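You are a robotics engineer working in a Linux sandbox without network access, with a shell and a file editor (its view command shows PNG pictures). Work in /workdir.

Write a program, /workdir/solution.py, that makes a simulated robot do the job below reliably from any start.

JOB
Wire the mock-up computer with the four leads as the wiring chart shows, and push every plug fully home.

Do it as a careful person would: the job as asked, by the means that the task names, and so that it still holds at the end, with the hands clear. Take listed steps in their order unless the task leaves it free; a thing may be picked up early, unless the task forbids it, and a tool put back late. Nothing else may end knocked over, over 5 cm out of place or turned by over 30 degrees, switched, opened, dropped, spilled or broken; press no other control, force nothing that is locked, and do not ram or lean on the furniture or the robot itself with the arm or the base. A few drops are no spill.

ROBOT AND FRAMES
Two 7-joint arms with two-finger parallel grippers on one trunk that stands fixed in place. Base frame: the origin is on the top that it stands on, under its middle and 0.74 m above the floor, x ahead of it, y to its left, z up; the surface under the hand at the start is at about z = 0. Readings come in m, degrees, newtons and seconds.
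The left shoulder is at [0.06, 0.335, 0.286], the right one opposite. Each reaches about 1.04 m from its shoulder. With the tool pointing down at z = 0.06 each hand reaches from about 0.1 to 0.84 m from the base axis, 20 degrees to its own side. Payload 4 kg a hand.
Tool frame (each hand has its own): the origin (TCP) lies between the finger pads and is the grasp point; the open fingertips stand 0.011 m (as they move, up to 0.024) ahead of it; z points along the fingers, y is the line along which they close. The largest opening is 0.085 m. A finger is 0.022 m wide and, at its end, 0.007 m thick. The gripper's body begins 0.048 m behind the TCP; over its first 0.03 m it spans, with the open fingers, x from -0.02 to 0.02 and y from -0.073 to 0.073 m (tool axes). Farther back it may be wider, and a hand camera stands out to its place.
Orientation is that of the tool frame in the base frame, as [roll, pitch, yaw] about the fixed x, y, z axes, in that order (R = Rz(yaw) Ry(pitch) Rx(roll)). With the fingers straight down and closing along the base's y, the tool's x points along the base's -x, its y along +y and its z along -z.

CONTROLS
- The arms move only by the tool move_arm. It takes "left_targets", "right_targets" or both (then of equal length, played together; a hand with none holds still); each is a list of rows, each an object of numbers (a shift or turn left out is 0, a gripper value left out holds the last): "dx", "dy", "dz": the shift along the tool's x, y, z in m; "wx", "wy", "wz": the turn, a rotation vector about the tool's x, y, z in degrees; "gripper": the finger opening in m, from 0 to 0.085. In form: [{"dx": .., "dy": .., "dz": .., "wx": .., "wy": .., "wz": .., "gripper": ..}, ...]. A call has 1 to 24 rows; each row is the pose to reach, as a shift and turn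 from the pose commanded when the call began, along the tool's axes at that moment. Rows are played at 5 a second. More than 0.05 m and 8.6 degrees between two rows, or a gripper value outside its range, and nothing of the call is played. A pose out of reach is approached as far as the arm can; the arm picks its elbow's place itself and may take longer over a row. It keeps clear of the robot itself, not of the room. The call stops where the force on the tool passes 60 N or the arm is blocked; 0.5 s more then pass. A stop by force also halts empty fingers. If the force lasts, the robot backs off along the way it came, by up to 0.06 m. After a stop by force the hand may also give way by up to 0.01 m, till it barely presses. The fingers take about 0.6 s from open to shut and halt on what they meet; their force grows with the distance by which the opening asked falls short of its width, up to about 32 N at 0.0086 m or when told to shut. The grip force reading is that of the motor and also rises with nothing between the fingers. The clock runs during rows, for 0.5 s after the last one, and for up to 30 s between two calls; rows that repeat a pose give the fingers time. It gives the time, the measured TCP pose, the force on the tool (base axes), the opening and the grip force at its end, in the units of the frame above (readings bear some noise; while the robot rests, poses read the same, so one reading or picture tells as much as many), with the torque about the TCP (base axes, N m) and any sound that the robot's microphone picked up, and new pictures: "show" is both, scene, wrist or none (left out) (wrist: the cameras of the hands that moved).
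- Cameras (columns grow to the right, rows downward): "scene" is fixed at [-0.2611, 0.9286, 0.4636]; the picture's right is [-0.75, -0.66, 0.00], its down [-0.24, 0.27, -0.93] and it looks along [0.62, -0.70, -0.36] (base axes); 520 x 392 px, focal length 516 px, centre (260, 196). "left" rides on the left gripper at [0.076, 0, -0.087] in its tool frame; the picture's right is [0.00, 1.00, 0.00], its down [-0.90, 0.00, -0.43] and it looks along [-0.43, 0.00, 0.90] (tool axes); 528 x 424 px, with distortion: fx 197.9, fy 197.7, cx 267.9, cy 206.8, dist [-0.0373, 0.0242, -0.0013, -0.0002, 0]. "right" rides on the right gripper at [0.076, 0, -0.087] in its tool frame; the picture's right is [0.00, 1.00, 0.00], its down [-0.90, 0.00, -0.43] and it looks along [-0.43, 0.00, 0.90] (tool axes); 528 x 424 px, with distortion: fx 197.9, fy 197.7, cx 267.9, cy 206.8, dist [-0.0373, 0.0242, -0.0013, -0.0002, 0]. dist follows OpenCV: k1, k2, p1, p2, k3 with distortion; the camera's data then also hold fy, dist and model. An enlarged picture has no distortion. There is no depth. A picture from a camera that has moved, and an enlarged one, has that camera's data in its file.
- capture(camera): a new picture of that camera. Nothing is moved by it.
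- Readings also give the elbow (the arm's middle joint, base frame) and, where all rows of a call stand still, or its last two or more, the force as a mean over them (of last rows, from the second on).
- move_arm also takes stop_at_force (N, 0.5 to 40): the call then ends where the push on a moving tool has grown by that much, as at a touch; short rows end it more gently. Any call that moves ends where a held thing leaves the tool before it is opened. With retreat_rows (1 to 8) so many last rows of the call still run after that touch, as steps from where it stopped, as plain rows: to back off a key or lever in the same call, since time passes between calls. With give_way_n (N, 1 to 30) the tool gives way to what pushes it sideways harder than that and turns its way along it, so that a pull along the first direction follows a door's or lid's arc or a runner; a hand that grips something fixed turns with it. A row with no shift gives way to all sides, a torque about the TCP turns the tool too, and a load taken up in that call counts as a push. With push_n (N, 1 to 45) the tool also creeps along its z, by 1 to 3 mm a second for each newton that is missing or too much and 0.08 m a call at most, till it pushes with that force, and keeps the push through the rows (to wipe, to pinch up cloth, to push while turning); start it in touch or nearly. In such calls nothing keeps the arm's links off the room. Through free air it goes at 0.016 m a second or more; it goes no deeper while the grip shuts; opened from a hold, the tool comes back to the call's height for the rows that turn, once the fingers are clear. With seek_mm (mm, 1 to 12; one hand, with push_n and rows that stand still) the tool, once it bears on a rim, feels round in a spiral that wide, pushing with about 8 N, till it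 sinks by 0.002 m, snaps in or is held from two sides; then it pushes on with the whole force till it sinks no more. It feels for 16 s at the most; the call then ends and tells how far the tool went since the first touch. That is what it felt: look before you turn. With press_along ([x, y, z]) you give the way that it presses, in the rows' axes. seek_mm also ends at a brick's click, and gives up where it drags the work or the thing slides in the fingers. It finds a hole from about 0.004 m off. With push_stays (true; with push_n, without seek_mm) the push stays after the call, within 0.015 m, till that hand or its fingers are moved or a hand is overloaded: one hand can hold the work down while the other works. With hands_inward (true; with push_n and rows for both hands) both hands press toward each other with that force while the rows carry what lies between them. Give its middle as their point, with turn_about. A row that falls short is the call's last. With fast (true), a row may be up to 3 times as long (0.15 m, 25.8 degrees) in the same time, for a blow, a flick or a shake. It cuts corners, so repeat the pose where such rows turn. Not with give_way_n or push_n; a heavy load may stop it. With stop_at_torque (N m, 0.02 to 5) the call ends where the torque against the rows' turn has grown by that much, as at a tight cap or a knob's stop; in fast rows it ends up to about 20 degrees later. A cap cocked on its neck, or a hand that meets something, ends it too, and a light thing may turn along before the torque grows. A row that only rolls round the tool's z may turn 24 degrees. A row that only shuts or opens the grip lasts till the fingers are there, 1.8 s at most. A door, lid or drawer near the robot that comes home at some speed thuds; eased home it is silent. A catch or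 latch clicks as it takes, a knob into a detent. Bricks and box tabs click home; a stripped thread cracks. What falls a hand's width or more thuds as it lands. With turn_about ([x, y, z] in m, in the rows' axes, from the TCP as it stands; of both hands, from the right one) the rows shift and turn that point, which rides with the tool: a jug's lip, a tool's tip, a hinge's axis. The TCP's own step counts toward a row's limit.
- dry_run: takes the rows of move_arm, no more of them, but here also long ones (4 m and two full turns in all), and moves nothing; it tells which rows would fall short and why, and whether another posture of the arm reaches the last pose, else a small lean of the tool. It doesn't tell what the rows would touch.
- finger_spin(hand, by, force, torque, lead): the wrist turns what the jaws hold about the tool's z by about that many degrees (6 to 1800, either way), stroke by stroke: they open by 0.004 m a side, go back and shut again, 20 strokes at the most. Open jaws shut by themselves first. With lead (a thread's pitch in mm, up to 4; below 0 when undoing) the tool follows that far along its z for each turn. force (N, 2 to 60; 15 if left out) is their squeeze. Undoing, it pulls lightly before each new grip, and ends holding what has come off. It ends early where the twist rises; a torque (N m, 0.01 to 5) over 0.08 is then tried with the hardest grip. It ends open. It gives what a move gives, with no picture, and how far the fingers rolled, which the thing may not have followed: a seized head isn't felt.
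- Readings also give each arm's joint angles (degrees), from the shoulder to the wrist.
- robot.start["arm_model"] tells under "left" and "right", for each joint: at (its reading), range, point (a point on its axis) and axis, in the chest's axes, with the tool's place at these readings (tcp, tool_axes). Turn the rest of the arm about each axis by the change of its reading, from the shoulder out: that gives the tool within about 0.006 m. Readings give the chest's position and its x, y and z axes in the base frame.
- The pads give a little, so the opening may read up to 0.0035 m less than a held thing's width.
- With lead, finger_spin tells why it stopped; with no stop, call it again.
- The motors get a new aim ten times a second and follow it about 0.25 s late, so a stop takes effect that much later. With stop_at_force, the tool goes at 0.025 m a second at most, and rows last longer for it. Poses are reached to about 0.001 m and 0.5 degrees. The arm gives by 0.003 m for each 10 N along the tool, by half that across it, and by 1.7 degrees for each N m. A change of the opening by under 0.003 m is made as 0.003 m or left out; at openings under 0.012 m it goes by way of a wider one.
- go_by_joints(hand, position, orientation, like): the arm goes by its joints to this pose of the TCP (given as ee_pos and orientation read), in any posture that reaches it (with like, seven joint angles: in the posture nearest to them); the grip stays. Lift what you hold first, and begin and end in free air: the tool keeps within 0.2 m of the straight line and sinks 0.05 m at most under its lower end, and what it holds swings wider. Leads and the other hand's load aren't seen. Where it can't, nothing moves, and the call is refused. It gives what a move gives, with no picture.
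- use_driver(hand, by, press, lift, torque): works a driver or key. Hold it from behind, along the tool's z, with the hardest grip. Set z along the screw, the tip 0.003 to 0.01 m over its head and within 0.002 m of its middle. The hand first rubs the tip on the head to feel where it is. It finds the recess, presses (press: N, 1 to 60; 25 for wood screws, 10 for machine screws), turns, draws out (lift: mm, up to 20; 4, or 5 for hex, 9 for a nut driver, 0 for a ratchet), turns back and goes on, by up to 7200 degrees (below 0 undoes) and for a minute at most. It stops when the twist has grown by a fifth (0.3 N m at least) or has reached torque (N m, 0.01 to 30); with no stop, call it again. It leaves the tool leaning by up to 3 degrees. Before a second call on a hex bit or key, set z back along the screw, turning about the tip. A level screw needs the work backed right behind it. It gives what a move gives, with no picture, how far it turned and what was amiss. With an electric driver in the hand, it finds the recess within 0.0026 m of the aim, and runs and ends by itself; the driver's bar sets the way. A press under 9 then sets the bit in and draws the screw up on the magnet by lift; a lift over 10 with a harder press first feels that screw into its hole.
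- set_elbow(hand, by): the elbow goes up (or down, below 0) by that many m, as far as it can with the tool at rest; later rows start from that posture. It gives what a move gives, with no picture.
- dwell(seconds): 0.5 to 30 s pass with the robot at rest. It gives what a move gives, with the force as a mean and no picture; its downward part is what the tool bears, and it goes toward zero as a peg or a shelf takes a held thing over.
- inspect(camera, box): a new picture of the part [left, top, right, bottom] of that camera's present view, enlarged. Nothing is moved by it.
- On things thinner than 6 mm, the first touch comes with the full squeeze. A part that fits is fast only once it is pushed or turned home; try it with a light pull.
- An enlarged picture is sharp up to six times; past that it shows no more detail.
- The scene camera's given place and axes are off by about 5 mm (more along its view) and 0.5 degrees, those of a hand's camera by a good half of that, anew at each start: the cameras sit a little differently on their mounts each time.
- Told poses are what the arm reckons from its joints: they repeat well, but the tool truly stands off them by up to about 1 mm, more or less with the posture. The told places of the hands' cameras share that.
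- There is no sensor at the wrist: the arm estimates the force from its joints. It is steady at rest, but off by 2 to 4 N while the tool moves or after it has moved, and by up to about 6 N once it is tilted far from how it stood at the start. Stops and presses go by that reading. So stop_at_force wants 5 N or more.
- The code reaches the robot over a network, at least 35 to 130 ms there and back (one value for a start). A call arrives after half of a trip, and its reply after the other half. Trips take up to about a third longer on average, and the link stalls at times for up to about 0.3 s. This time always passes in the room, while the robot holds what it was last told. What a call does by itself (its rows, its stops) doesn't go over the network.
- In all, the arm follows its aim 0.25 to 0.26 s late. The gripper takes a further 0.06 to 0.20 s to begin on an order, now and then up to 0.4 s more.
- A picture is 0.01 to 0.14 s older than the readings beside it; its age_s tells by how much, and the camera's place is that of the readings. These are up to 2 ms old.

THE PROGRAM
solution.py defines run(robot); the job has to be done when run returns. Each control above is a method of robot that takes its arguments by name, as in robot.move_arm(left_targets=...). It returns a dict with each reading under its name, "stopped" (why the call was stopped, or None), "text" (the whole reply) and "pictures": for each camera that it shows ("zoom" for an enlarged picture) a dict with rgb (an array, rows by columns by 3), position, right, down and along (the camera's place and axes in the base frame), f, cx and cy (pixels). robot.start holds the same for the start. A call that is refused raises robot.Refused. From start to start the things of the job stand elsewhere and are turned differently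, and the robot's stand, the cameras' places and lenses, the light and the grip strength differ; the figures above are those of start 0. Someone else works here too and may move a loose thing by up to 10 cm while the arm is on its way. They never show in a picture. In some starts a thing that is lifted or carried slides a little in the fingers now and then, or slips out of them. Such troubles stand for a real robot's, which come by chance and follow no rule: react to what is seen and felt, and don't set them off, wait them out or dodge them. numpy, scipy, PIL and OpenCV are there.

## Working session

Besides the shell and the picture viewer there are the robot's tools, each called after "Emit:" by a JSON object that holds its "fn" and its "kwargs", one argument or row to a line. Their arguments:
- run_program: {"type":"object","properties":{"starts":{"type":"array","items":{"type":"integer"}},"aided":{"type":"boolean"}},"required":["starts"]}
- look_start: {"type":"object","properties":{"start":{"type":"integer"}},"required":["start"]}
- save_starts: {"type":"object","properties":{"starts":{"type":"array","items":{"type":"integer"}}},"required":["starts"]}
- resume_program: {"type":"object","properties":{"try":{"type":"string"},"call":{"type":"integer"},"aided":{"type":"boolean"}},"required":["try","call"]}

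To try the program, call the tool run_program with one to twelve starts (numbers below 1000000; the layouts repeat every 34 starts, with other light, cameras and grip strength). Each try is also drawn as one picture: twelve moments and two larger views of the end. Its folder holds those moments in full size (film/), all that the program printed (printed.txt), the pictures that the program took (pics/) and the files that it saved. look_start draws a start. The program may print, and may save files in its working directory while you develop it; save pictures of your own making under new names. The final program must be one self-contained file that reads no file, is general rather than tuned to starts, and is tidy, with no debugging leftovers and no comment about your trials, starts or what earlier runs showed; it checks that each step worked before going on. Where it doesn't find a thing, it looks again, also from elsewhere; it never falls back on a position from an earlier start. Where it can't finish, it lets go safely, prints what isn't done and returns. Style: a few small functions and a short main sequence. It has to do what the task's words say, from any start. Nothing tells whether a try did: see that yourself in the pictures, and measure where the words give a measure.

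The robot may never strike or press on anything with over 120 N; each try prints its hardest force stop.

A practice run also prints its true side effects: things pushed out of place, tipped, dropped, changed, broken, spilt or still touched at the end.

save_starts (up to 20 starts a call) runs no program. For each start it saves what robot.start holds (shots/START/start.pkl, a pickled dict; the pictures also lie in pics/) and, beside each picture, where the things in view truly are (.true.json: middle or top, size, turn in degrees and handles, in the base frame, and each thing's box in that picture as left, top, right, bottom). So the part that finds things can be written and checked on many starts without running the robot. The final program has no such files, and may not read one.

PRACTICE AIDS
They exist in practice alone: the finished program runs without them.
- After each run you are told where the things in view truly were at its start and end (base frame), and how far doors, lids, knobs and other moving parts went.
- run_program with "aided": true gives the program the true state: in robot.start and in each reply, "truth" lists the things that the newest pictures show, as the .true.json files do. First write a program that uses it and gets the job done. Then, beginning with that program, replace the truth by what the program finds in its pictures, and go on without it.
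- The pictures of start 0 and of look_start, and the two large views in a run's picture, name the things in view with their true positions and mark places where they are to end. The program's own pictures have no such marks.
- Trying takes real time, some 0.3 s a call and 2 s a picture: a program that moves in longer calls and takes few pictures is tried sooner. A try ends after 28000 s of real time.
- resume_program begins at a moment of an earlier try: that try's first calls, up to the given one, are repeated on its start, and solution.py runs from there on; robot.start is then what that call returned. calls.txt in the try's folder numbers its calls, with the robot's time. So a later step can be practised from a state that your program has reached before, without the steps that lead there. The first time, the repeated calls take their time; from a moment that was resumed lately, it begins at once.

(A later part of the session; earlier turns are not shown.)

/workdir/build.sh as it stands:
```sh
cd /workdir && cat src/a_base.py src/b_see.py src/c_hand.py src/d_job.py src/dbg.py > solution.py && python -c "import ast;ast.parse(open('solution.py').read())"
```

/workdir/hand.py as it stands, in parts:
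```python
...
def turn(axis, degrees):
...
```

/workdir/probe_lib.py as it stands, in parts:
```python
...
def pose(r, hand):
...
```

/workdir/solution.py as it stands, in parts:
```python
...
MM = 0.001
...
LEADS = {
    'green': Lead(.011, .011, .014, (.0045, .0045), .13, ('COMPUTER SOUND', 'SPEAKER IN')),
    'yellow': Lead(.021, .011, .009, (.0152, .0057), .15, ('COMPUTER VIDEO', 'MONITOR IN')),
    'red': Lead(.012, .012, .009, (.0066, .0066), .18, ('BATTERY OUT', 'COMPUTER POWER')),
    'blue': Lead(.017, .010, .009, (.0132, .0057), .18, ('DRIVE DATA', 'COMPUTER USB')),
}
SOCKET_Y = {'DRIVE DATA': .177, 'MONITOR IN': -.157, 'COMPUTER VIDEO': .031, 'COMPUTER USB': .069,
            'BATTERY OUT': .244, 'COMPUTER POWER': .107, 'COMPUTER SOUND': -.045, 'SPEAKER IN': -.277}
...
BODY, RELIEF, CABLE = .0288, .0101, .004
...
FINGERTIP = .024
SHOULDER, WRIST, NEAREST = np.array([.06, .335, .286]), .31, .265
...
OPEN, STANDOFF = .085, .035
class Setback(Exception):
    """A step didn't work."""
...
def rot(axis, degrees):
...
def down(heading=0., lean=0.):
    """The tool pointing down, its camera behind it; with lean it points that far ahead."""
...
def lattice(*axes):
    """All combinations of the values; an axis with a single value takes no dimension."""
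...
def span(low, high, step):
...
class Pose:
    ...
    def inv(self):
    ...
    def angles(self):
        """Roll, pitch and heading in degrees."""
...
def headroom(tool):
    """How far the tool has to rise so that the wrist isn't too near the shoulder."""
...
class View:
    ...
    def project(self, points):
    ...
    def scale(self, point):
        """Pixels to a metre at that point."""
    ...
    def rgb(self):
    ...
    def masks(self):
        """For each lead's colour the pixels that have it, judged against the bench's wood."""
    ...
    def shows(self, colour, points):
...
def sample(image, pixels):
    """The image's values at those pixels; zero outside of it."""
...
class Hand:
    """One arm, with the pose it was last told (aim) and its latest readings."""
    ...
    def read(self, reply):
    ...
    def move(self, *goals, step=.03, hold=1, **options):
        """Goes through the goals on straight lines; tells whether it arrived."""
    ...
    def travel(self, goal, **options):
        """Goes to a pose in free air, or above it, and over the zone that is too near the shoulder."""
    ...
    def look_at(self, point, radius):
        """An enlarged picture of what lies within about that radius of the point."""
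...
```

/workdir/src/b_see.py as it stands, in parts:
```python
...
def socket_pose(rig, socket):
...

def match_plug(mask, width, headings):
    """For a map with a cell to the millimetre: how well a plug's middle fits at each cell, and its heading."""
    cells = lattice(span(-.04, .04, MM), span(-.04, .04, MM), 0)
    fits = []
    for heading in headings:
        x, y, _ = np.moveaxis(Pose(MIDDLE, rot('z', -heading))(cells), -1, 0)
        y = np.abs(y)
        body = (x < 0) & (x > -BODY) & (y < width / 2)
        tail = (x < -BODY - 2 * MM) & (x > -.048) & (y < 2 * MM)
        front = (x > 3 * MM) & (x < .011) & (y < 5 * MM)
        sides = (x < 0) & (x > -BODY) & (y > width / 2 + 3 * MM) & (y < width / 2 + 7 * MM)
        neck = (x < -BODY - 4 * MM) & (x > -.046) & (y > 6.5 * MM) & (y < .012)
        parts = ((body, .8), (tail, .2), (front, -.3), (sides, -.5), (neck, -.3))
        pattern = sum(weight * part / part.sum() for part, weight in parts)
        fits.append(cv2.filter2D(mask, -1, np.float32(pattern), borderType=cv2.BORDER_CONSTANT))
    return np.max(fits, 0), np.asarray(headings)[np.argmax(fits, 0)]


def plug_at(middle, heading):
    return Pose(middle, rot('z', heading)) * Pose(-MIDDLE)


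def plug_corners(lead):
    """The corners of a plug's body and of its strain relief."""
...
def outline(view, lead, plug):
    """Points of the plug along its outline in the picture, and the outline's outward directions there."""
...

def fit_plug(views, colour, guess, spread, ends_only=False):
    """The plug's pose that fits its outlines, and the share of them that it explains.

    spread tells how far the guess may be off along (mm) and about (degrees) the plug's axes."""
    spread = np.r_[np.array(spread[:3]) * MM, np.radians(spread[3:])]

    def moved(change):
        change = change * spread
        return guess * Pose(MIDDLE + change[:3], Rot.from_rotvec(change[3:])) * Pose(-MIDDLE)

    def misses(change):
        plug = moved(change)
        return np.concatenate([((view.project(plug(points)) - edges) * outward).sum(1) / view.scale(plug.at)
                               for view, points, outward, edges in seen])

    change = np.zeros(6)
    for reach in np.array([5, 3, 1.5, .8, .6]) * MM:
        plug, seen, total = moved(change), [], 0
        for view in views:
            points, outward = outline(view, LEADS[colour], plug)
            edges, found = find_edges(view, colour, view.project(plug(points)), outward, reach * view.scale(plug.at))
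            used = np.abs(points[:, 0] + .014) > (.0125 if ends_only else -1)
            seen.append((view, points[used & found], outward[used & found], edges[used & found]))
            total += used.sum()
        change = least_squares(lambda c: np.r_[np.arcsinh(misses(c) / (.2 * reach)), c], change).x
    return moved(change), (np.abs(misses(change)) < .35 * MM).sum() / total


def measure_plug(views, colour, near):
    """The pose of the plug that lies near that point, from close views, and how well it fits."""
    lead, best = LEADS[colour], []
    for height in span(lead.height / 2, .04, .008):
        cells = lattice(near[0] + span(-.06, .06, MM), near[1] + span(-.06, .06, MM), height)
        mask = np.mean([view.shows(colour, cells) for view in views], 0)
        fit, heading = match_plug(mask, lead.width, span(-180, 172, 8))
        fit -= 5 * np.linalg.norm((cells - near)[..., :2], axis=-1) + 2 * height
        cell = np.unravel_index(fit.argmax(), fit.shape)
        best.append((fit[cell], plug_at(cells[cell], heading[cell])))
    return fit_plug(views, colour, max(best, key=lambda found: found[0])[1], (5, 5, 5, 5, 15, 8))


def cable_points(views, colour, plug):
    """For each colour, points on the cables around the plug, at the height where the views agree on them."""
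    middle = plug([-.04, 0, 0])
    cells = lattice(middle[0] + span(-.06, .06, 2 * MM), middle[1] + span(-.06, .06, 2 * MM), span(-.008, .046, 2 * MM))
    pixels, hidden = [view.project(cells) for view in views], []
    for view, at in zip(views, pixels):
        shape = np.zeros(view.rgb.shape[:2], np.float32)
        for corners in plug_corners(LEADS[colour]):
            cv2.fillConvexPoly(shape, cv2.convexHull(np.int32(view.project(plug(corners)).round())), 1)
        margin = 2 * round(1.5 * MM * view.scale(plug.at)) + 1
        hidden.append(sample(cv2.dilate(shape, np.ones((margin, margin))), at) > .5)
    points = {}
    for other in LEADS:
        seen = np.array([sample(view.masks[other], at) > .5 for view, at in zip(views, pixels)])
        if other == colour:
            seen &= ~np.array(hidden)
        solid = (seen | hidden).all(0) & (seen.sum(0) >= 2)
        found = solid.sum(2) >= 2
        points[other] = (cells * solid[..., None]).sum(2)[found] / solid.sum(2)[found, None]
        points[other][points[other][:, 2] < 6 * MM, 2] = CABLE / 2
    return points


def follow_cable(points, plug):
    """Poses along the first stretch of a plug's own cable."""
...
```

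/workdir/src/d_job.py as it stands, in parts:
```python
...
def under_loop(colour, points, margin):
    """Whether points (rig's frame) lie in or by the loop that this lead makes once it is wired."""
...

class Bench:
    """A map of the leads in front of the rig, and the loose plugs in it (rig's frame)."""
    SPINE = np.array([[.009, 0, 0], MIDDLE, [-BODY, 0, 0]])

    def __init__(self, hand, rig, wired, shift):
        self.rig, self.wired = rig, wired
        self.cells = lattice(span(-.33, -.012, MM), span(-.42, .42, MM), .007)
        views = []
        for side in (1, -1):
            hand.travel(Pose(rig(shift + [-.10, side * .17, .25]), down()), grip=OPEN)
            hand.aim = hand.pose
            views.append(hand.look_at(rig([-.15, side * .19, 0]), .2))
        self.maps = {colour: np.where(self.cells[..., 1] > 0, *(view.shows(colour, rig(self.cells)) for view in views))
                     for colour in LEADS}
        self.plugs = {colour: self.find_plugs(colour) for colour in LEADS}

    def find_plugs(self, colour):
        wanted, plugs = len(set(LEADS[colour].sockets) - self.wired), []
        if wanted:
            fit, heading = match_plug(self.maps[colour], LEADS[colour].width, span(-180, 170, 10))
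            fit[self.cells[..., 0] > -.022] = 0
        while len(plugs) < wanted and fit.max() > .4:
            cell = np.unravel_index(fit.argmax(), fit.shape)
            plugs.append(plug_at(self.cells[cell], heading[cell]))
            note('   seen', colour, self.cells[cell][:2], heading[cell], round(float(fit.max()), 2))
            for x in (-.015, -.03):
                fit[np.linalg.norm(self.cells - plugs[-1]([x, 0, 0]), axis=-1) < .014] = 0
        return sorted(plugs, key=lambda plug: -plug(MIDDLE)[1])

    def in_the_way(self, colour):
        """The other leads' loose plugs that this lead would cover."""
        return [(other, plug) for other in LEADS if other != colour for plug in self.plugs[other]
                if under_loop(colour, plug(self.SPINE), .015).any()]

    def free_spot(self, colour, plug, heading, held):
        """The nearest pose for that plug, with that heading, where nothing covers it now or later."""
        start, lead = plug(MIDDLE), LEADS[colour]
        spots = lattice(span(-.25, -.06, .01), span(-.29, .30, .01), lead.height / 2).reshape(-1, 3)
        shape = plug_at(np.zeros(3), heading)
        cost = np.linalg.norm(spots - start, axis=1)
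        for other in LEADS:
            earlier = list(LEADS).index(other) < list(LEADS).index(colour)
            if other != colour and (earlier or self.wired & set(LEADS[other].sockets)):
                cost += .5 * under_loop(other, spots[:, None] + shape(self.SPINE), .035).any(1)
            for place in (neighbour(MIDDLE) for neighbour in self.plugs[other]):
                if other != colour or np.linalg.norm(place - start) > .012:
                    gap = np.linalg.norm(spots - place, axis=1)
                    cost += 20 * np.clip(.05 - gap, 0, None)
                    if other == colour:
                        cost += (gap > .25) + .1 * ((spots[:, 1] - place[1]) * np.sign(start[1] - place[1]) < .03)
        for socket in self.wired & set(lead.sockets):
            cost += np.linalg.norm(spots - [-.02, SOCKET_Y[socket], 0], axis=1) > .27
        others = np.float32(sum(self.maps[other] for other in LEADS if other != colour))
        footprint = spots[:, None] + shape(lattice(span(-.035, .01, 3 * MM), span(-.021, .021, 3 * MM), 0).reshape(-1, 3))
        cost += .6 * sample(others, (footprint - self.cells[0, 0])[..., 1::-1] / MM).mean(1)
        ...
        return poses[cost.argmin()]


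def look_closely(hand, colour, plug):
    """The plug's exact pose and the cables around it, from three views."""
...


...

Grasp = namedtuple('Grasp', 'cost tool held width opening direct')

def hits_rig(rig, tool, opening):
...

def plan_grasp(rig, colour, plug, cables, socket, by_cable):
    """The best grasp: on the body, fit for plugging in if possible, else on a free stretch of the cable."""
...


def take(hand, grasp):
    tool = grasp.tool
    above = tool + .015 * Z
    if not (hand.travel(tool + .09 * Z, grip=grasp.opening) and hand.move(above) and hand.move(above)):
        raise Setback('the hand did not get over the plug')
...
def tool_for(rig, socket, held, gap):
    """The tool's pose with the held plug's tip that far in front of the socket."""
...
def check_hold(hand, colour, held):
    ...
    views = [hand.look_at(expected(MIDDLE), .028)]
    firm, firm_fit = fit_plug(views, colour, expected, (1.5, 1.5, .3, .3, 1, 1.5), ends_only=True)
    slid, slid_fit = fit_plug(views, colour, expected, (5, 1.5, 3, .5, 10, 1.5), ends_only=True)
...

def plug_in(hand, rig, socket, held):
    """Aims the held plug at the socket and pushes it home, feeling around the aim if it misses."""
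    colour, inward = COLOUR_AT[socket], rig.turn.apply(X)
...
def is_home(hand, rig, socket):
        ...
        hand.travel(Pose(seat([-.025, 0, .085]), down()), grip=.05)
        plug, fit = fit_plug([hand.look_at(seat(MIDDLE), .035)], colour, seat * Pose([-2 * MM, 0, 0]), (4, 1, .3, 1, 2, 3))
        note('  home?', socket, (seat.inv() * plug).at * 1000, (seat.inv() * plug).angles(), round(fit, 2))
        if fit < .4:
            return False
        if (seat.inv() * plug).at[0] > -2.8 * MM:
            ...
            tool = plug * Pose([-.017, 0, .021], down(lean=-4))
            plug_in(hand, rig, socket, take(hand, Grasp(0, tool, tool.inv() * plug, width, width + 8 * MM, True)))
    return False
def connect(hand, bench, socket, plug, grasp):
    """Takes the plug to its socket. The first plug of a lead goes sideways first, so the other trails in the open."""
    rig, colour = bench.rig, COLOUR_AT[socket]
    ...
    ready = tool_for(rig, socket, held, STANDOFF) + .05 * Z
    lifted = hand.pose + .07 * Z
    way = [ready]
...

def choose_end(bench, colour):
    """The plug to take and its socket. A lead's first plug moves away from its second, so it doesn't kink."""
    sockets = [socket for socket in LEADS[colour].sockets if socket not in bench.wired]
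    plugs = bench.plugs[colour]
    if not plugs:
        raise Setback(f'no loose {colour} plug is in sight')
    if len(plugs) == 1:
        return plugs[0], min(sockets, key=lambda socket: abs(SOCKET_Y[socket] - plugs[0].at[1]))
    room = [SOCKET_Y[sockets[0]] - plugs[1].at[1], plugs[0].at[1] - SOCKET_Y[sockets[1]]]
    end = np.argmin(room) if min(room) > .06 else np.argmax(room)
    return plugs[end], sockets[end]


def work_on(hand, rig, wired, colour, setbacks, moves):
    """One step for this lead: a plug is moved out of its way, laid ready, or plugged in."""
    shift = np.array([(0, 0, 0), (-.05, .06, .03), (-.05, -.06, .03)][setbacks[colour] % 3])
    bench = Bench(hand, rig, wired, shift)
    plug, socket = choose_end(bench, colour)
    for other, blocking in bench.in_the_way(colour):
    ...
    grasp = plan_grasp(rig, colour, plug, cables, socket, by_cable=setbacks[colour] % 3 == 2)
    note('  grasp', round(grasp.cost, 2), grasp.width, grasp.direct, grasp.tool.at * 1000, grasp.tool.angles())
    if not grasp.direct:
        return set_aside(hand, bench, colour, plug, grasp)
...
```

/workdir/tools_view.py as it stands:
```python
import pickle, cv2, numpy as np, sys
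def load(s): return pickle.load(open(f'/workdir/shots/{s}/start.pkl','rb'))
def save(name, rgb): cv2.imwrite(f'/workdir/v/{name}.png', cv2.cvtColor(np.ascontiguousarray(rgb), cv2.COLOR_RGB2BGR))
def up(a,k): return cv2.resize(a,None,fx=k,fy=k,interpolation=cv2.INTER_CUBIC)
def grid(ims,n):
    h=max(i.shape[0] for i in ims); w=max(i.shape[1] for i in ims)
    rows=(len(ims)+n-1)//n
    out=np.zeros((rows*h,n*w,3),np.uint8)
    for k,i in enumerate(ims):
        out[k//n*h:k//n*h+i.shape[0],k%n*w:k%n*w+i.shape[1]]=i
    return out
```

```bash
cd /workdir && cat > src/dbg.py <<'E'


# ---- development logging (not part of the final program)
import pickle as _pickle, inspect as _inspect
LIMIT = 560
np.set_printoptions(precision=3, suppress=True, linewidth=200)
_look = Hand.look
def _logged_look(self, box=None):
    view = _look(self, box)
    names = [f.function for f in _inspect.stack(0)[1:6] if f.function not in ('look_at', '<listcomp>')]
    pic = dict(view.picture); pic['rgb'] = cv2.imencode('.png', pic['rgb'])[1]
    with open('log.pkl', 'ab') as f:
        _pickle.dump(dict(tag=names[0], by=names[1], picture=pic, mount=self.mount.copy(), wood=self.wood, at=self.pose.at, turn=self.pose.turn.as_quat(), opening=self.opening, truth=self.robot.truth, call=self.robot.calls), f)
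    return view
Hand.look = _logged_look
class Spy:
    def __init__(self, robot):
        self._robot, self.calls, self.truth, self.last = robot, 0, None, robot.start
        self.start, self.Refused = robot.start, robot.Refused
    def __getattr__(self, name):
        f = getattr(self._robot, name)
        def call(**kw):
            self.calls += 1
            r = f(**kw)
            if 'left_joint angles' in r:
                self.last = r
                why = [l for l in r['text'].splitlines() if 'out of reach' in l]
                who = '<'.join(f.function for f in _inspect.stack(0)[1:7] if f.function not in ('play', 'move', '<genexpr>', '<listcomp>', 'wire', 'work_on', 'run'))[:30]
                with open('moves.txt', 'a') as out:
                    out.write(('%d %.0f %s %s %s q%s f%s o%.1f %s %s\n' % (self.calls, r['time'], who, np.round(np.array(r['left_ee_pos']) * 1000).astype(int).tolist(), np.round((rot('xyz', r['left_orientation']) * down().inv()).as_euler('xyz', degrees=True)).astype(int).tolist(), np.round(r['left_joint angles']).astype(int).tolist(), np.round(r['left_ft_force']).astype(int).tolist(), r['left_gripper_width'] * 1000, why[0][58:200] if why else '', r.get('stopped') or '')).replace(', ', ' '))
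                if why: note('   [call %d %s]' % (self.calls, why[0][58:200]))
            if 'truth' in r: self.truth = r['truth']
            if r.get('stopped'): note('   [call %d stopped: %s]' % (self.calls, r['stopped'][:90]))
            h = [l for l in r['text'].splitlines() if l.startswith('heard') and 'snap' not in l]
            if h: note('   [call %d %s]' % (self.calls, h))
            if self.calls > LIMIT: raise SystemExit
            return r
        return call
_run = run
def run(robot):
    try: _run(Spy(robot))
    except SystemExit: print('LIMIT')
trace = []
def note(*a):
    with open('notes.txt', 'a') as f:
        f.write(' '.join(' '.join(str(np.round(x, 3 if np.abs(x).max() < 1 else 1) if isinstance(x, np.ndarray) else round(x, 2) if isinstance(x, float) else x).split()) for x in a) + '\n')
_print = print
def print(*a):
    note(*a); _print(*a)
E
cat > lg.py <<'E'
import pickle,cv2,numpy as np,glob
from tools_view import save,grid
np.set_printoptions(precision=3,suppress=True,linewidth=200)
def log(d):
    L=[]
    with open(d+'/log.pkl','rb') as f:
        try:
            while True:
                x=pickle.load(f); L+=x if isinstance(x,list) else [x]
        except EOFError: pass
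    for e in L:
        if 'picture' in e: e['picture']['rgb']=cv2.imdecode(e['picture']['rgb'],1)
    return L
def runs(n): return sorted(glob.glob('runs/%03d_start*'%n),key=lambda d:int(d.split('start')[1]))
def program():
    src=open('/workdir/solution.py').read().split('# ---- development')[0]
    g={'note':lambda *a:print(*a),'trace':[]}; exec(src,g); return g
E
python - <<'E'
import re
p='/workdir/src/b_see.py'; s=open(p).read()
old=s[s.index("def match_plug"):s.index("def plug_at")]
new='''def match_plug(mask, step, width, headings):
    """For a map with cells that far apart: how well a plug's middle fits at each cell, and its heading."""
    cells = lattice(span(-.04, .04, step), span(-.04, .04, step), 0)
    fits = []
    for heading in headings:
        x, y, _ = np.moveaxis(Pose(MIDDLE, rot('z', -heading))(cells), -1, 0)
        y = np.abs(y)
        body = (x < 0) & (x > -BODY) & (y < width / 2)
        tail = (x < -BODY - 2 * MM) & (x > -.048) & (y < 2 * MM)
        front = (x > 3 * MM) & (x < .011) & (y < 5 * MM)
        sides = (x < 0) & (x > -BODY) & (y > width / 2 + 3 * MM) & (y < width / 2 + 7 * MM)
        neck = (x < -BODY - 4 * MM) & (x > -.046) & (y > 6.5 * MM) & (y < .012)
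        parts = ((body, .8), (tail, .2), (front, -.3), (sides, -.5), (neck, -.3))
        pattern = sum(weight * part / part.sum() for part, weight in parts)
        fits.append(cv2.filter2D(mask, -1, np.float32(pattern), borderType=cv2.BORDER_CONSTANT))
    return np.max(fits, 0), np.asarray(headings)[np.argmax(fits, 0)]


'''
s=s.replace(old,new)
s=s.replace("match_plug(mask, lead.width, span(-180, 172, 8))","match_plug(mask, MM, lead.width, span(-180, 172, 8))")
s=s.replace("def fit_plug(views, colour, guess, spread, ends_only=False):","def fit_plug(views, colour, guess, spread, hidden=(0, 0)):")
s=s.replace('''    spread tells how far the guess may be off along (mm) and about (degrees) the plug's axes."""''','''    spread tells how far the guess may be off along (mm) and about (degrees) the plug's axes.
    hidden is a stretch of its length that doesn't show."""''')
s=s.replace("used = np.abs(points[:, 0] + .014) > (.0125 if ends_only else -1)","used = (points[:, 0] <= hidden[0]) | (points[:, 0] >= hidden[1])")
old=s[s.index("def cable_points"):s.index("    points = {}\n")]
new='''def in_line_with(view, colour, plug, points, margin):
    """Whether those points are seen within that margin of the plug's outline."""
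    shape = np.zeros(view.rgb.shape[:2], np.float32)
    for corners in plug_corners(LEADS[colour]):
        cv2.fillConvexPoly(shape, cv2.convexHull(np.int32(view.project(plug(corners)).round())), 1)
    size = 2 * round(margin * view.scale(plug.at)) + 1
    return sample(cv2.dilate(shape, np.ones((size, size))), view.project(points)) > .5


def cable_points(views, colour, plug):
    """For each colour, points on the cables around the plug, at the height where the views agree on them."""
    middle = plug([-.04, 0, 0])
    cells = lattice(middle[0] + span(-.06, .06, 2 * MM), middle[1] + span(-.06, .06, 2 * MM), span(-.008, .046, 2 * MM))
    hidden = np.array([in_line_with(view, colour, plug, cells, 1.5 * MM) for view in views])
'''
s=s.replace(old,new)
s=s.replace("seen = np.array([sample(view.masks[other], at) > .5 for view, at in zip(views, pixels)])","seen = np.array([view.shows(other, cells) > .5 for view in views])")
s=s.replace("seen &= ~np.array(hidden)","seen &= ~hidden")
open(p,'w').write(s)

p='/workdir/src/d_job.py'; s=open(p).read()
old=s[s.index("class Bench"):s.index("def look_closely")]
new='''class Bench:
    """A map of the leads in front of the rig, and the loose plugs in it (rig's frame)."""
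    STEP, SPINE = 2 * MM, np.array([[.009, 0, 0], MIDDLE, [-BODY, 0, 0]])

    def __init__(self, hand, rig, wired, shift):
        self.rig, self.wired = rig, wired
        self.cells = lattice(span(-.33, -.012, self.STEP), span(-.42, .42, self.STEP), .007)
        self.maps = {colour: np.zeros(self.cells.shape[:2], np.float32) for colour in LEADS}
        for side in (1, -1):
            hand.travel(Pose(rig(shift + [-.10, side * .17, .25]), down()), grip=OPEN)
            hand.aim = hand.pose
            view, points = hand.look_at(rig([-.15, side * .19, 0]), .2), rig(self.cells)
            for colour, lead in LEADS.items():
                seen = view.shows(colour, points) * ((self.cells[..., 1] > 0) == (side > 0))
                for socket in wired & set(lead.sockets):
                    seen[in_line_with(view, colour, socket_pose(rig, socket), points, 4 * MM)] = 0
                self.maps[colour] += seen
        self.plugs = {colour: self.find_plugs(colour) for colour in LEADS}

    def find_plugs(self, colour):
        """That lead's loose plugs, from right to left."""
        wanted, plugs = len(set(LEADS[colour].sockets) - self.wired), []
        if wanted:
            fit, heading = match_plug(self.maps[colour], self.STEP, LEADS[colour].width, span(-180, 170, 10))
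            fit[self.cells[..., 0] > -.022] = 0
        while len(plugs) < wanted and fit.max() > .4:
            cell = np.unravel_index(fit.argmax(), fit.shape)
            plugs.append(plug_at(self.cells[cell], heading[cell]))
            note('   seen', colour, self.cells[cell][:2], heading[cell], round(float(fit.max()), 2))
            for x in (-.015, -.03):
                fit[np.linalg.norm(self.cells - plugs[-1]([x, 0, 0]), axis=-1) < .014] = 0
        return sorted(plugs, key=lambda plug: plug(MIDDLE)[1])

    def in_the_way(self, colour):
        """The other leads' loose plugs that this lead would cover."""
        return [(other, plug) for other in LEADS if other != colour for plug in self.plugs[other]
                if under_loop(colour, plug(self.SPINE), .015).any()]

    def drawbacks(self, colour, spots, shape):
        """How bad those spots are for a plug: under a lead that is wired before it, hard to reach, or by the mat."""
        x, y, _ = self.rig(spots).T
        cost = 4 * np.clip(.28 - np.hypot(x - SHOULDER[0], y - SHOULDER[1]), 0, None)
        cost += 3 * np.clip(.21 - np.hypot(x, y), 0, None) + 3 * np.clip(-.23 - spots[:, 1], 0, None)
        for other, lead in LEADS.items():
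            earlier = list(LEADS).index(other) < list(LEADS).index(colour)
            if other != colour and (earlier or self.wired & set(lead.sockets)):
                cost += .5 * under_loop(other, spots[:, None] + shape(self.SPINE), .035).any(1)
        return cost

    def free_spot(self, colour, plug, heading, held):
        """The nearest pose for that plug, with that heading, where nothing covers it now or later."""
        start, lead, shape = plug(MIDDLE), LEADS[colour], plug_at(np.zeros(3), heading)
        spots = lattice(span(-.25, -.06, .01), span(-.27, .33, .01), lead.height / 2).reshape(-1, 3)
        cost = np.linalg.norm(spots - start, axis=1) + self.drawbacks(colour, spots, shape)
        for other in LEADS:
            for place in (neighbour(MIDDLE) for neighbour in self.plugs[other]):
                gap, side = np.linalg.norm(spots - place, axis=1), np.sign(place[1] - start[1])
                if other != colour:
                    cost += 20 * np.clip(.05 - gap, 0, None)
                elif np.linalg.norm(place - start) > .012:
                    cost += 20 * np.clip(.045 - gap, 0, None) + (gap > .25) + .2 * ((place[1] - spots[:, 1]) * side < .03)
                    if self.drawbacks(colour, place[None], shape)[0] >= .5:
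                        cost += self.drawbacks(colour, spots + .05 * side * Y, shape)
        for socket in self.wired & set(lead.sockets):
            cost += np.linalg.norm(spots - [-.02, SOCKET_Y[socket], 0], axis=1) > .27
        others = sum(self.maps[other] for other in LEADS if other != colour)
        footprint = spots[:, None] + shape(lattice(span(-.035, .01, 3 * MM), span(-.021, .021, 3 * MM), 0).reshape(-1, 3))
        cost += .6 * sample(others, (footprint - self.cells[0, 0])[..., 1::-1] / self.STEP).mean(1)
        poses = (self.rig * (shape + spots[index]) for index in cost.argsort())
        return next(pose for pose in poses if not headroom(pose * held.inv()))


'''
s=s.replace(old,new)
old=s[s.index("def plan_grasp"):s.index("def take(")]
new='''def grasp_at(hold, width, about, lean, tilt, raised):
    """The tool's pose for a grip there, leaning along the plug and tilted across it."""
    on_body, slope = width > CABLE, np.radians(lean)
    depth = ((2.5 - 2 * raised) * MM if on_body else 2 * MM) - .011 * abs(np.sin(slope))
    back = np.clip(-.029 * np.tan(slope), 0, .009) * (about == 0)
    tool = hold * Pose([-back, 0, -depth], rot('x', tilt) * down(about, lean)) * Pose([0, 0, -FINGERTIP])
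    tips = lattice((-.011, .011), (-.011 - width / 2, .011 + width / 2), FINGERTIP)
    return tool + Z * max(0, MM - tool(tips)[..., 2].min())


def plan_grasp(rig, colour, plug, cables, socket, by_cable):
    """The best grasp: on the body, fit for plugging in if possible, else on a free stretch of the cable."""
    lead, best, options = LEADS[colour], Grasp(np.inf, *[None] * 4), []
    plug = Pose(plug.at, rot('xyz', plug.angles() * [0, 1, 1]))
    holds = [(plug * Pose(MIDDLE), lead.width, 10 * by_cable)]
    holds += [(hold, CABLE, 4 + .2 * index) for index, hold in enumerate(follow_cable(cables[colour], plug))]
    for (hold, width, cost), about, lean, tilt, raised in product(
            holds, (0, 180), range(-36, 37, 4), range(-12, 13, 4), (0, 1)):
        if width > CABLE or abs(tilt) < 5 and not raised:
            cost += about / 180 + .02 * abs(lean) + .1 * abs(tilt) + .3 * raised
            options.append((cost, hold, width, about, lean, tilt, raised))
    for cost, hold, width, about, lean, tilt, raised in sorted(options, key=lambda option: option[0]):
        if cost >= best.cost:
            break
        tool, opening = grasp_at(hold, width, about, lean, tilt, raised), width + 8 * MM
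        heading = (hold.angles()[2] + about + 180) % 360 - 180
        if not -165 < heading < min(100, 95 + 100 * tool.at[1]) or headroom(tool) or hits_rig(rig, tool, opening):
            continue
        held = tool.inv() * plug * Pose([0, 0, 0], rot('x', tilt))
        direct = bool(socket and width > CABLE and about == 0 and -18 < lean < 10
                      and (tilt == 0 or lead.width == lead.height)
                      and not headroom(tool_for(rig, socket, held, STANDOFF)))
        x, y, z = tool.inv()(np.concatenate([cables[c] for c in LEADS if width > CABLE or c != colour])).T
        touched = (np.abs(x) < .012) & (np.abs(y) < opening / 2 + 6 * MM) & (z < FINGERTIP + CABLE / 2)
        cost += .5 * touched.sum() + 2 * (not direct)
        if cost < best.cost:
            best, why = Grasp(cost, tool, held, width, direct), (about, lean, tilt, raised, int(touched.sum()))
    if best.tool is None:
        raise Setback(f'the {colour} plug is out of reach')
    note('  grasp', best.cost, best.width * 1000, best.direct, why)
    return best


'''
s=s.replace(old,new)
s=s.replace("'cost tool held width opening direct'","'cost tool held width direct'")
s=s.replace("grip=grasp.opening)","grip=grasp.width + 8 * MM)")
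s=s.replace("width, width + 8 * MM, True)","width, True)")
s=s.replace("    note('  grasp', round(grasp.cost, 2), grasp.width, grasp.direct, grasp.tool.at * 1000, grasp.tool.angles())\n","")
s=s.replace("ends_only=True","hidden=(-.0265, -.0015)")
s=s.replace("""        plug, fit = fit_plug([hand.look_at(seat(MIDDLE), .035)], colour, seat * Pose([-2 * MM, 0, 0]), (4, 1, .3, 1, 2, 3))
""","""        views = [hand.look_at(seat(MIDDLE), .035)]
        plug, fit = fit_plug(views, colour, seat * Pose([-2 * MM, 0, 0]), (4, 1, .3, 1, 2, 3), hidden=(-.012, 1))
""")
s=s.replace("if fit < .4:\n            return False","if fit < .6:\n            return False")
old=s[s.index("def choose_end"):s.index("def work_on")]
new='''def choose_end(bench, colour):
    """The plug to take and its socket. A lead's first plug moves a little away from its second, which stays put."""
    sockets = [socket for socket in LEADS[colour].sockets if socket not in bench.wired]
    plugs = bench.plugs[colour]
    if not plugs:
        raise Setback(f'no loose {colour} plug is in sight')

    def cost(choice):
        end, socket = choice
        gap = (SOCKET_Y[socket] - plugs[end - 1](MIDDLE)[1]) * (1 if end else -1)
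        return abs(gap) + (gap < .035) + CROSS * (socket == sockets[-end])

    end, socket = min(product(range(len(plugs)), sockets), key=cost)
    return plugs[end], socket

CROSS = 0.0

'''
new=new.replace("(socket == sockets[-end])","(socket != sockets[end - 1])")
s=s.replace(old,new)
old=s[s.index("    lifted = hand.pose + .07 * Z"):s.index("        plug_in(hand, rig, socket, held)\n    except")]
new='''    try:
        if not (hand.move(hand.pose + .07 * Z) and hand.travel(ready)):
            raise Setback(f'the {colour} plug did not get to {socket}')
'''
s=s.replace(old,new)
s=s.replace('''"""Takes the plug to its socket. The first plug of a lead goes sideways first, so the other trails in the open."""''','''"""Takes the plug to its socket; if it doesn't go in, lays it down again."""''')
open(p,'w').write(s)
E
sed -i 's/^LIMIT = .*/LIMIT = 50/' src/dbg.py; sh build.sh; grep -n "def choose_end" -A20 solution.py
```

```text
778:def choose_end(bench, colour):
779-    """The plug to take and its socket. A lead's first plug moves a little away from its second, which stays put."""
780-    sockets = [socket for socket in LEADS[colour].sockets if socket not in bench.wired]
781-    plugs = bench.plugs[colour]
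782-    if not plugs:
783-        raise Setback(f'no loose {colour} plug is in sight')
784-
785-    def cost(choice):
786-        end, socket = choice
787-        gap = (SOCKET_Y[socket] - plugs[end - 1](MIDDLE)[1]) * (1 if end else -1)
788-        return abs(gap) + (gap < .035) + CROSS * (socket != sockets[end - 1])
789-
790-    end, socket = min(product(range(len(plugs)), sockets), key=cost)
791-    return plugs[end], socket
792-
793-CROSS = 0.0
794-
795-def work_on(hand, rig, wired, colour, setbacks, moves):
796-    """One step for this lead: a plug is moved out of its way, laid ready, or plugged in."""
797-    shift = np.array([(0, 0, 0), (-.05, .06, .03), (-.05, -.06, .03)][setbacks[colour] % 3])
798-    bench = Bench(hand, rig, wired, shift)
```

Emit:
{"fn": "run_program", "kwargs": {
  "starts": [12],
  "aided": true
}}

```text
start 12: the program ran to its end; ended at 93 s after 51 calls; force stops 0; side effects: none; picture: runs/016_start12/film.png
truly, at the start (base frame, m): yellow video lead middle [0.257, 0.226, 0.003]; yellow video plug middle [0.358, 0.261, 0.006], turned -88.0 degrees; yellow video plug middle [0.36, 0.197, 0.006], turned -88.0 degrees; red power lead middle [0.268, 0.136, 0.003]; red power plug middle [0.373, 0.157, 0.006], turned -96.0 degrees; red power plug middle [0.365, 0.093, 0.006], turned -96.0 degrees; green audio lead middle [0.164, 0.091, 0.003]; green audio plug middle [0.273, 0.091, 0.006], turned -103.0 degrees; green audio plug middle [0.254, 0.031, 0.006], turned -108.0 degrees; blue usb lead middle [0.167, -0.138, 0.003]; blue usb plug middle [0.264, -0.094, 0.005], turned -83.0 degrees; blue usb plug middle [0.272, -0.158, 0.005], turned -83.0 degrees; wiring chart middle [0.598, 0.035, 0.255], turned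 -90.0 degrees; green key switch middle [0.255, -0.318, 0.019], turned -90.0 degrees; yellow keycap middle [0.36, -0.34, 0.016], turned -90.0 degrees; red keycap middle [0.31, -0.34, 0.016], turned -90.0 degrees
truly, at the end (base frame, m): yellow video lead middle [0.257, 0.226, 0.003]; yellow video plug middle [0.358, 0.261, 0.006], turned -88.0 degrees; yellow video plug middle [0.36, 0.197, 0.006], turned -88.0 degrees; red power lead middle [0.268, 0.136, 0.003]; red power plug middle [0.373, 0.157, 0.006], turned -96.0 degrees; red power plug middle [0.365, 0.093, 0.006], turned -96.0 degrees; green audio lead middle [0.164, 0.091, 0.003]; green audio plug middle [0.273, 0.091, 0.006], turned -103.0 degrees; green audio plug middle [0.254, 0.031, 0.006], turned -108.0 degrees; blue usb lead middle [0.147, -0.119, 0.003]; blue usb plug middle [0.263, -0.094, 0.005], turned -86.0 degrees; blue usb plug middle [0.23, -0.153, 0.005], turned -83.0 degrees; green key switch middle [0.255, -0.318, 0.019], turned -90.0 degrees; red key switch middle [0.255, -0.345, 0.019], turned -90.0 degrees; red keycap middle [0.31, -0.34, 0.016], turned -90.0 degrees; blue key switch middle [0.255, -0.372, 0.019], turned -90.0 degrees
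LIMIT
```

```bash
cd /workdir; ls -ld --time-style=full-iso runs/015_start*/solution.py runs/015_start*/printed.txt | awk '{print $7,$9}'; cat runs/016_start12/moves.txt | cut -c1-150 | tail -22; sed -i 's/^LIMIT = .*/LIMIT = 520/' src/dbg.py; sh build.sh
```

```text
05:09:33.471235874 runs/015_start0/printed.txt
04:59:58.570098360 runs/015_start0/solution.py
05:10:54.499591689 runs/015_start1/printed.txt
05:00:23.976889285 runs/015_start1/solution.py
05:09:16.813671981 runs/015_start15/printed.txt
04:59:58.901559395 runs/015_start15/solution.py
05:09:54.301787002 runs/015_start21/printed.txt
05:00:22.393607829 runs/015_start21/solution.py
05:09:21.655324250 runs/015_start25/printed.txt
04:59:55.757344190 runs/015_start25/solution.py
05:09:30.723619424 runs/015_start3/printed.txt
05:00:25.424525026 runs/015_start3/solution.py
05:09:22.288826386 runs/015_start7/printed.txt
05:00:19.997999623 runs/015_start7/solution.py
05:09:07.933753068 runs/015_start9/printed.txt
04:59:57.747432945 runs/015_start9/solution.py
20 43 travel<measure_rig [376 17 104] [0 0 -30] q[8 49 -61 102 -131 -60 -58] f[-2 -1 1] o85.3  
22 46 travel<measure_rig [376 -265 104] [0 0 30] q[50 66 -42 42 -142 -81 -107] f[-1 0 1] o85.3  
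24 51 travel<__init__ [320 207 250] [0 0 0] q[-46 21 -90 115 -157 -67 -53] f[-1 -1 1] o85.3  
26 54 travel<__init__ [320 -134 250] [0 0 0] q[33 44 -56 71 -145 -83 -86] f[-2 0 0] o85.3  
28 59 travel<look_closely [310 -110 114] [0 0 0] q[31 50 -52 89 -138 -63 -94] f[1 -1 1] o85.3  
30 60 travel<look_closely [220 -161 114] [0 0 0] q[45 50 -50 87 -138 -63 -104] f[0 0 1] o85.3  
32 62 travel<look_closely [310 -210 113] [0 0 0] q[44 58 -49 67 -138 -73 -91] f[-2 0 0] o85.3  
34 66 travel<take<set_aside [272 -157 116] [0 1 7] q[39 51 -50 83 -140 -64 -103] f[-1 -1 0] o24.8  
35 68 take<set_aside [270 -157 41] [0 1 7] q[41 57 -46 86 -136 -57 -106] f[0 0 0] o24.8  
36 69 take<set_aside [272 -158 41] [0 1 8] q[41 57 -46 86 -136 -57 -107] f[-1 0 0] o24.8  
37 70 take<set_aside [272 -158 27] [0 1 7] q[42 58 -45 86 -135 -55 -107] f[0 -2 2] o24.8  
38 72 squeeze<take<set_aside [272 -158 27] [0 1 7] q[42 58 -45 86 -135 -55 -107] f[-1 -2 1] o16.8  
39 73 put_down<set_aside [271 -158 87] [0 1 7] q[40 53 -48 84 -139 -62 -104] f[-2 0 0] o16.8  
40 74 travel<put_down<set_aside [229 -153 87] [0 0 7] q[44 51 -48 89 -137 -59 -111] f[-1 0 1] o16.8  
41 76 put_down<set_aside [228 -154 42] [0 0 7] q[45 55 -45 91 -134 -54 -114] f[-1 0 2] o16.8  
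42 77 put_down<set_aside [229 -153 28] [0 0 7] q[46 56 -44 91 -133 -53 -114] f[-1 1 2] o16.8  
43 78 squeeze<let_go<set_aside [229 -153 28] [0 0 7] q[46 56 -44 91 -133 -53 -114] f[-1 1 2] o24.8  
44 80 let_go<set_aside [228 -154 130] [0 0 7] q[44 48 -50 87 -141 -64 -108] f[-1 0 0] o24.8  
45 84 travel<__init__ [317 207 250] [0 0 0] q[-47 22 -92 116 -156 -67 -55] f[0 -1 0] o85.3  
47 87 travel<__init__ [319 -134 250] [0 0 0] q[34 44 -57 71 -144 -84 -87] f[-2 1 -1] o85.3  
49 91 travel<look_closely [303 -45 114] [0 0 0] q[23 45 -55 101 -137 -58 -95] f[0 -1 0] o85.3  
51 93 travel<look_closely [212 -97 113] [0 0 0] q[38 44 -53 100 -138 -57 -107] f[0 1 1] o85.3  
```

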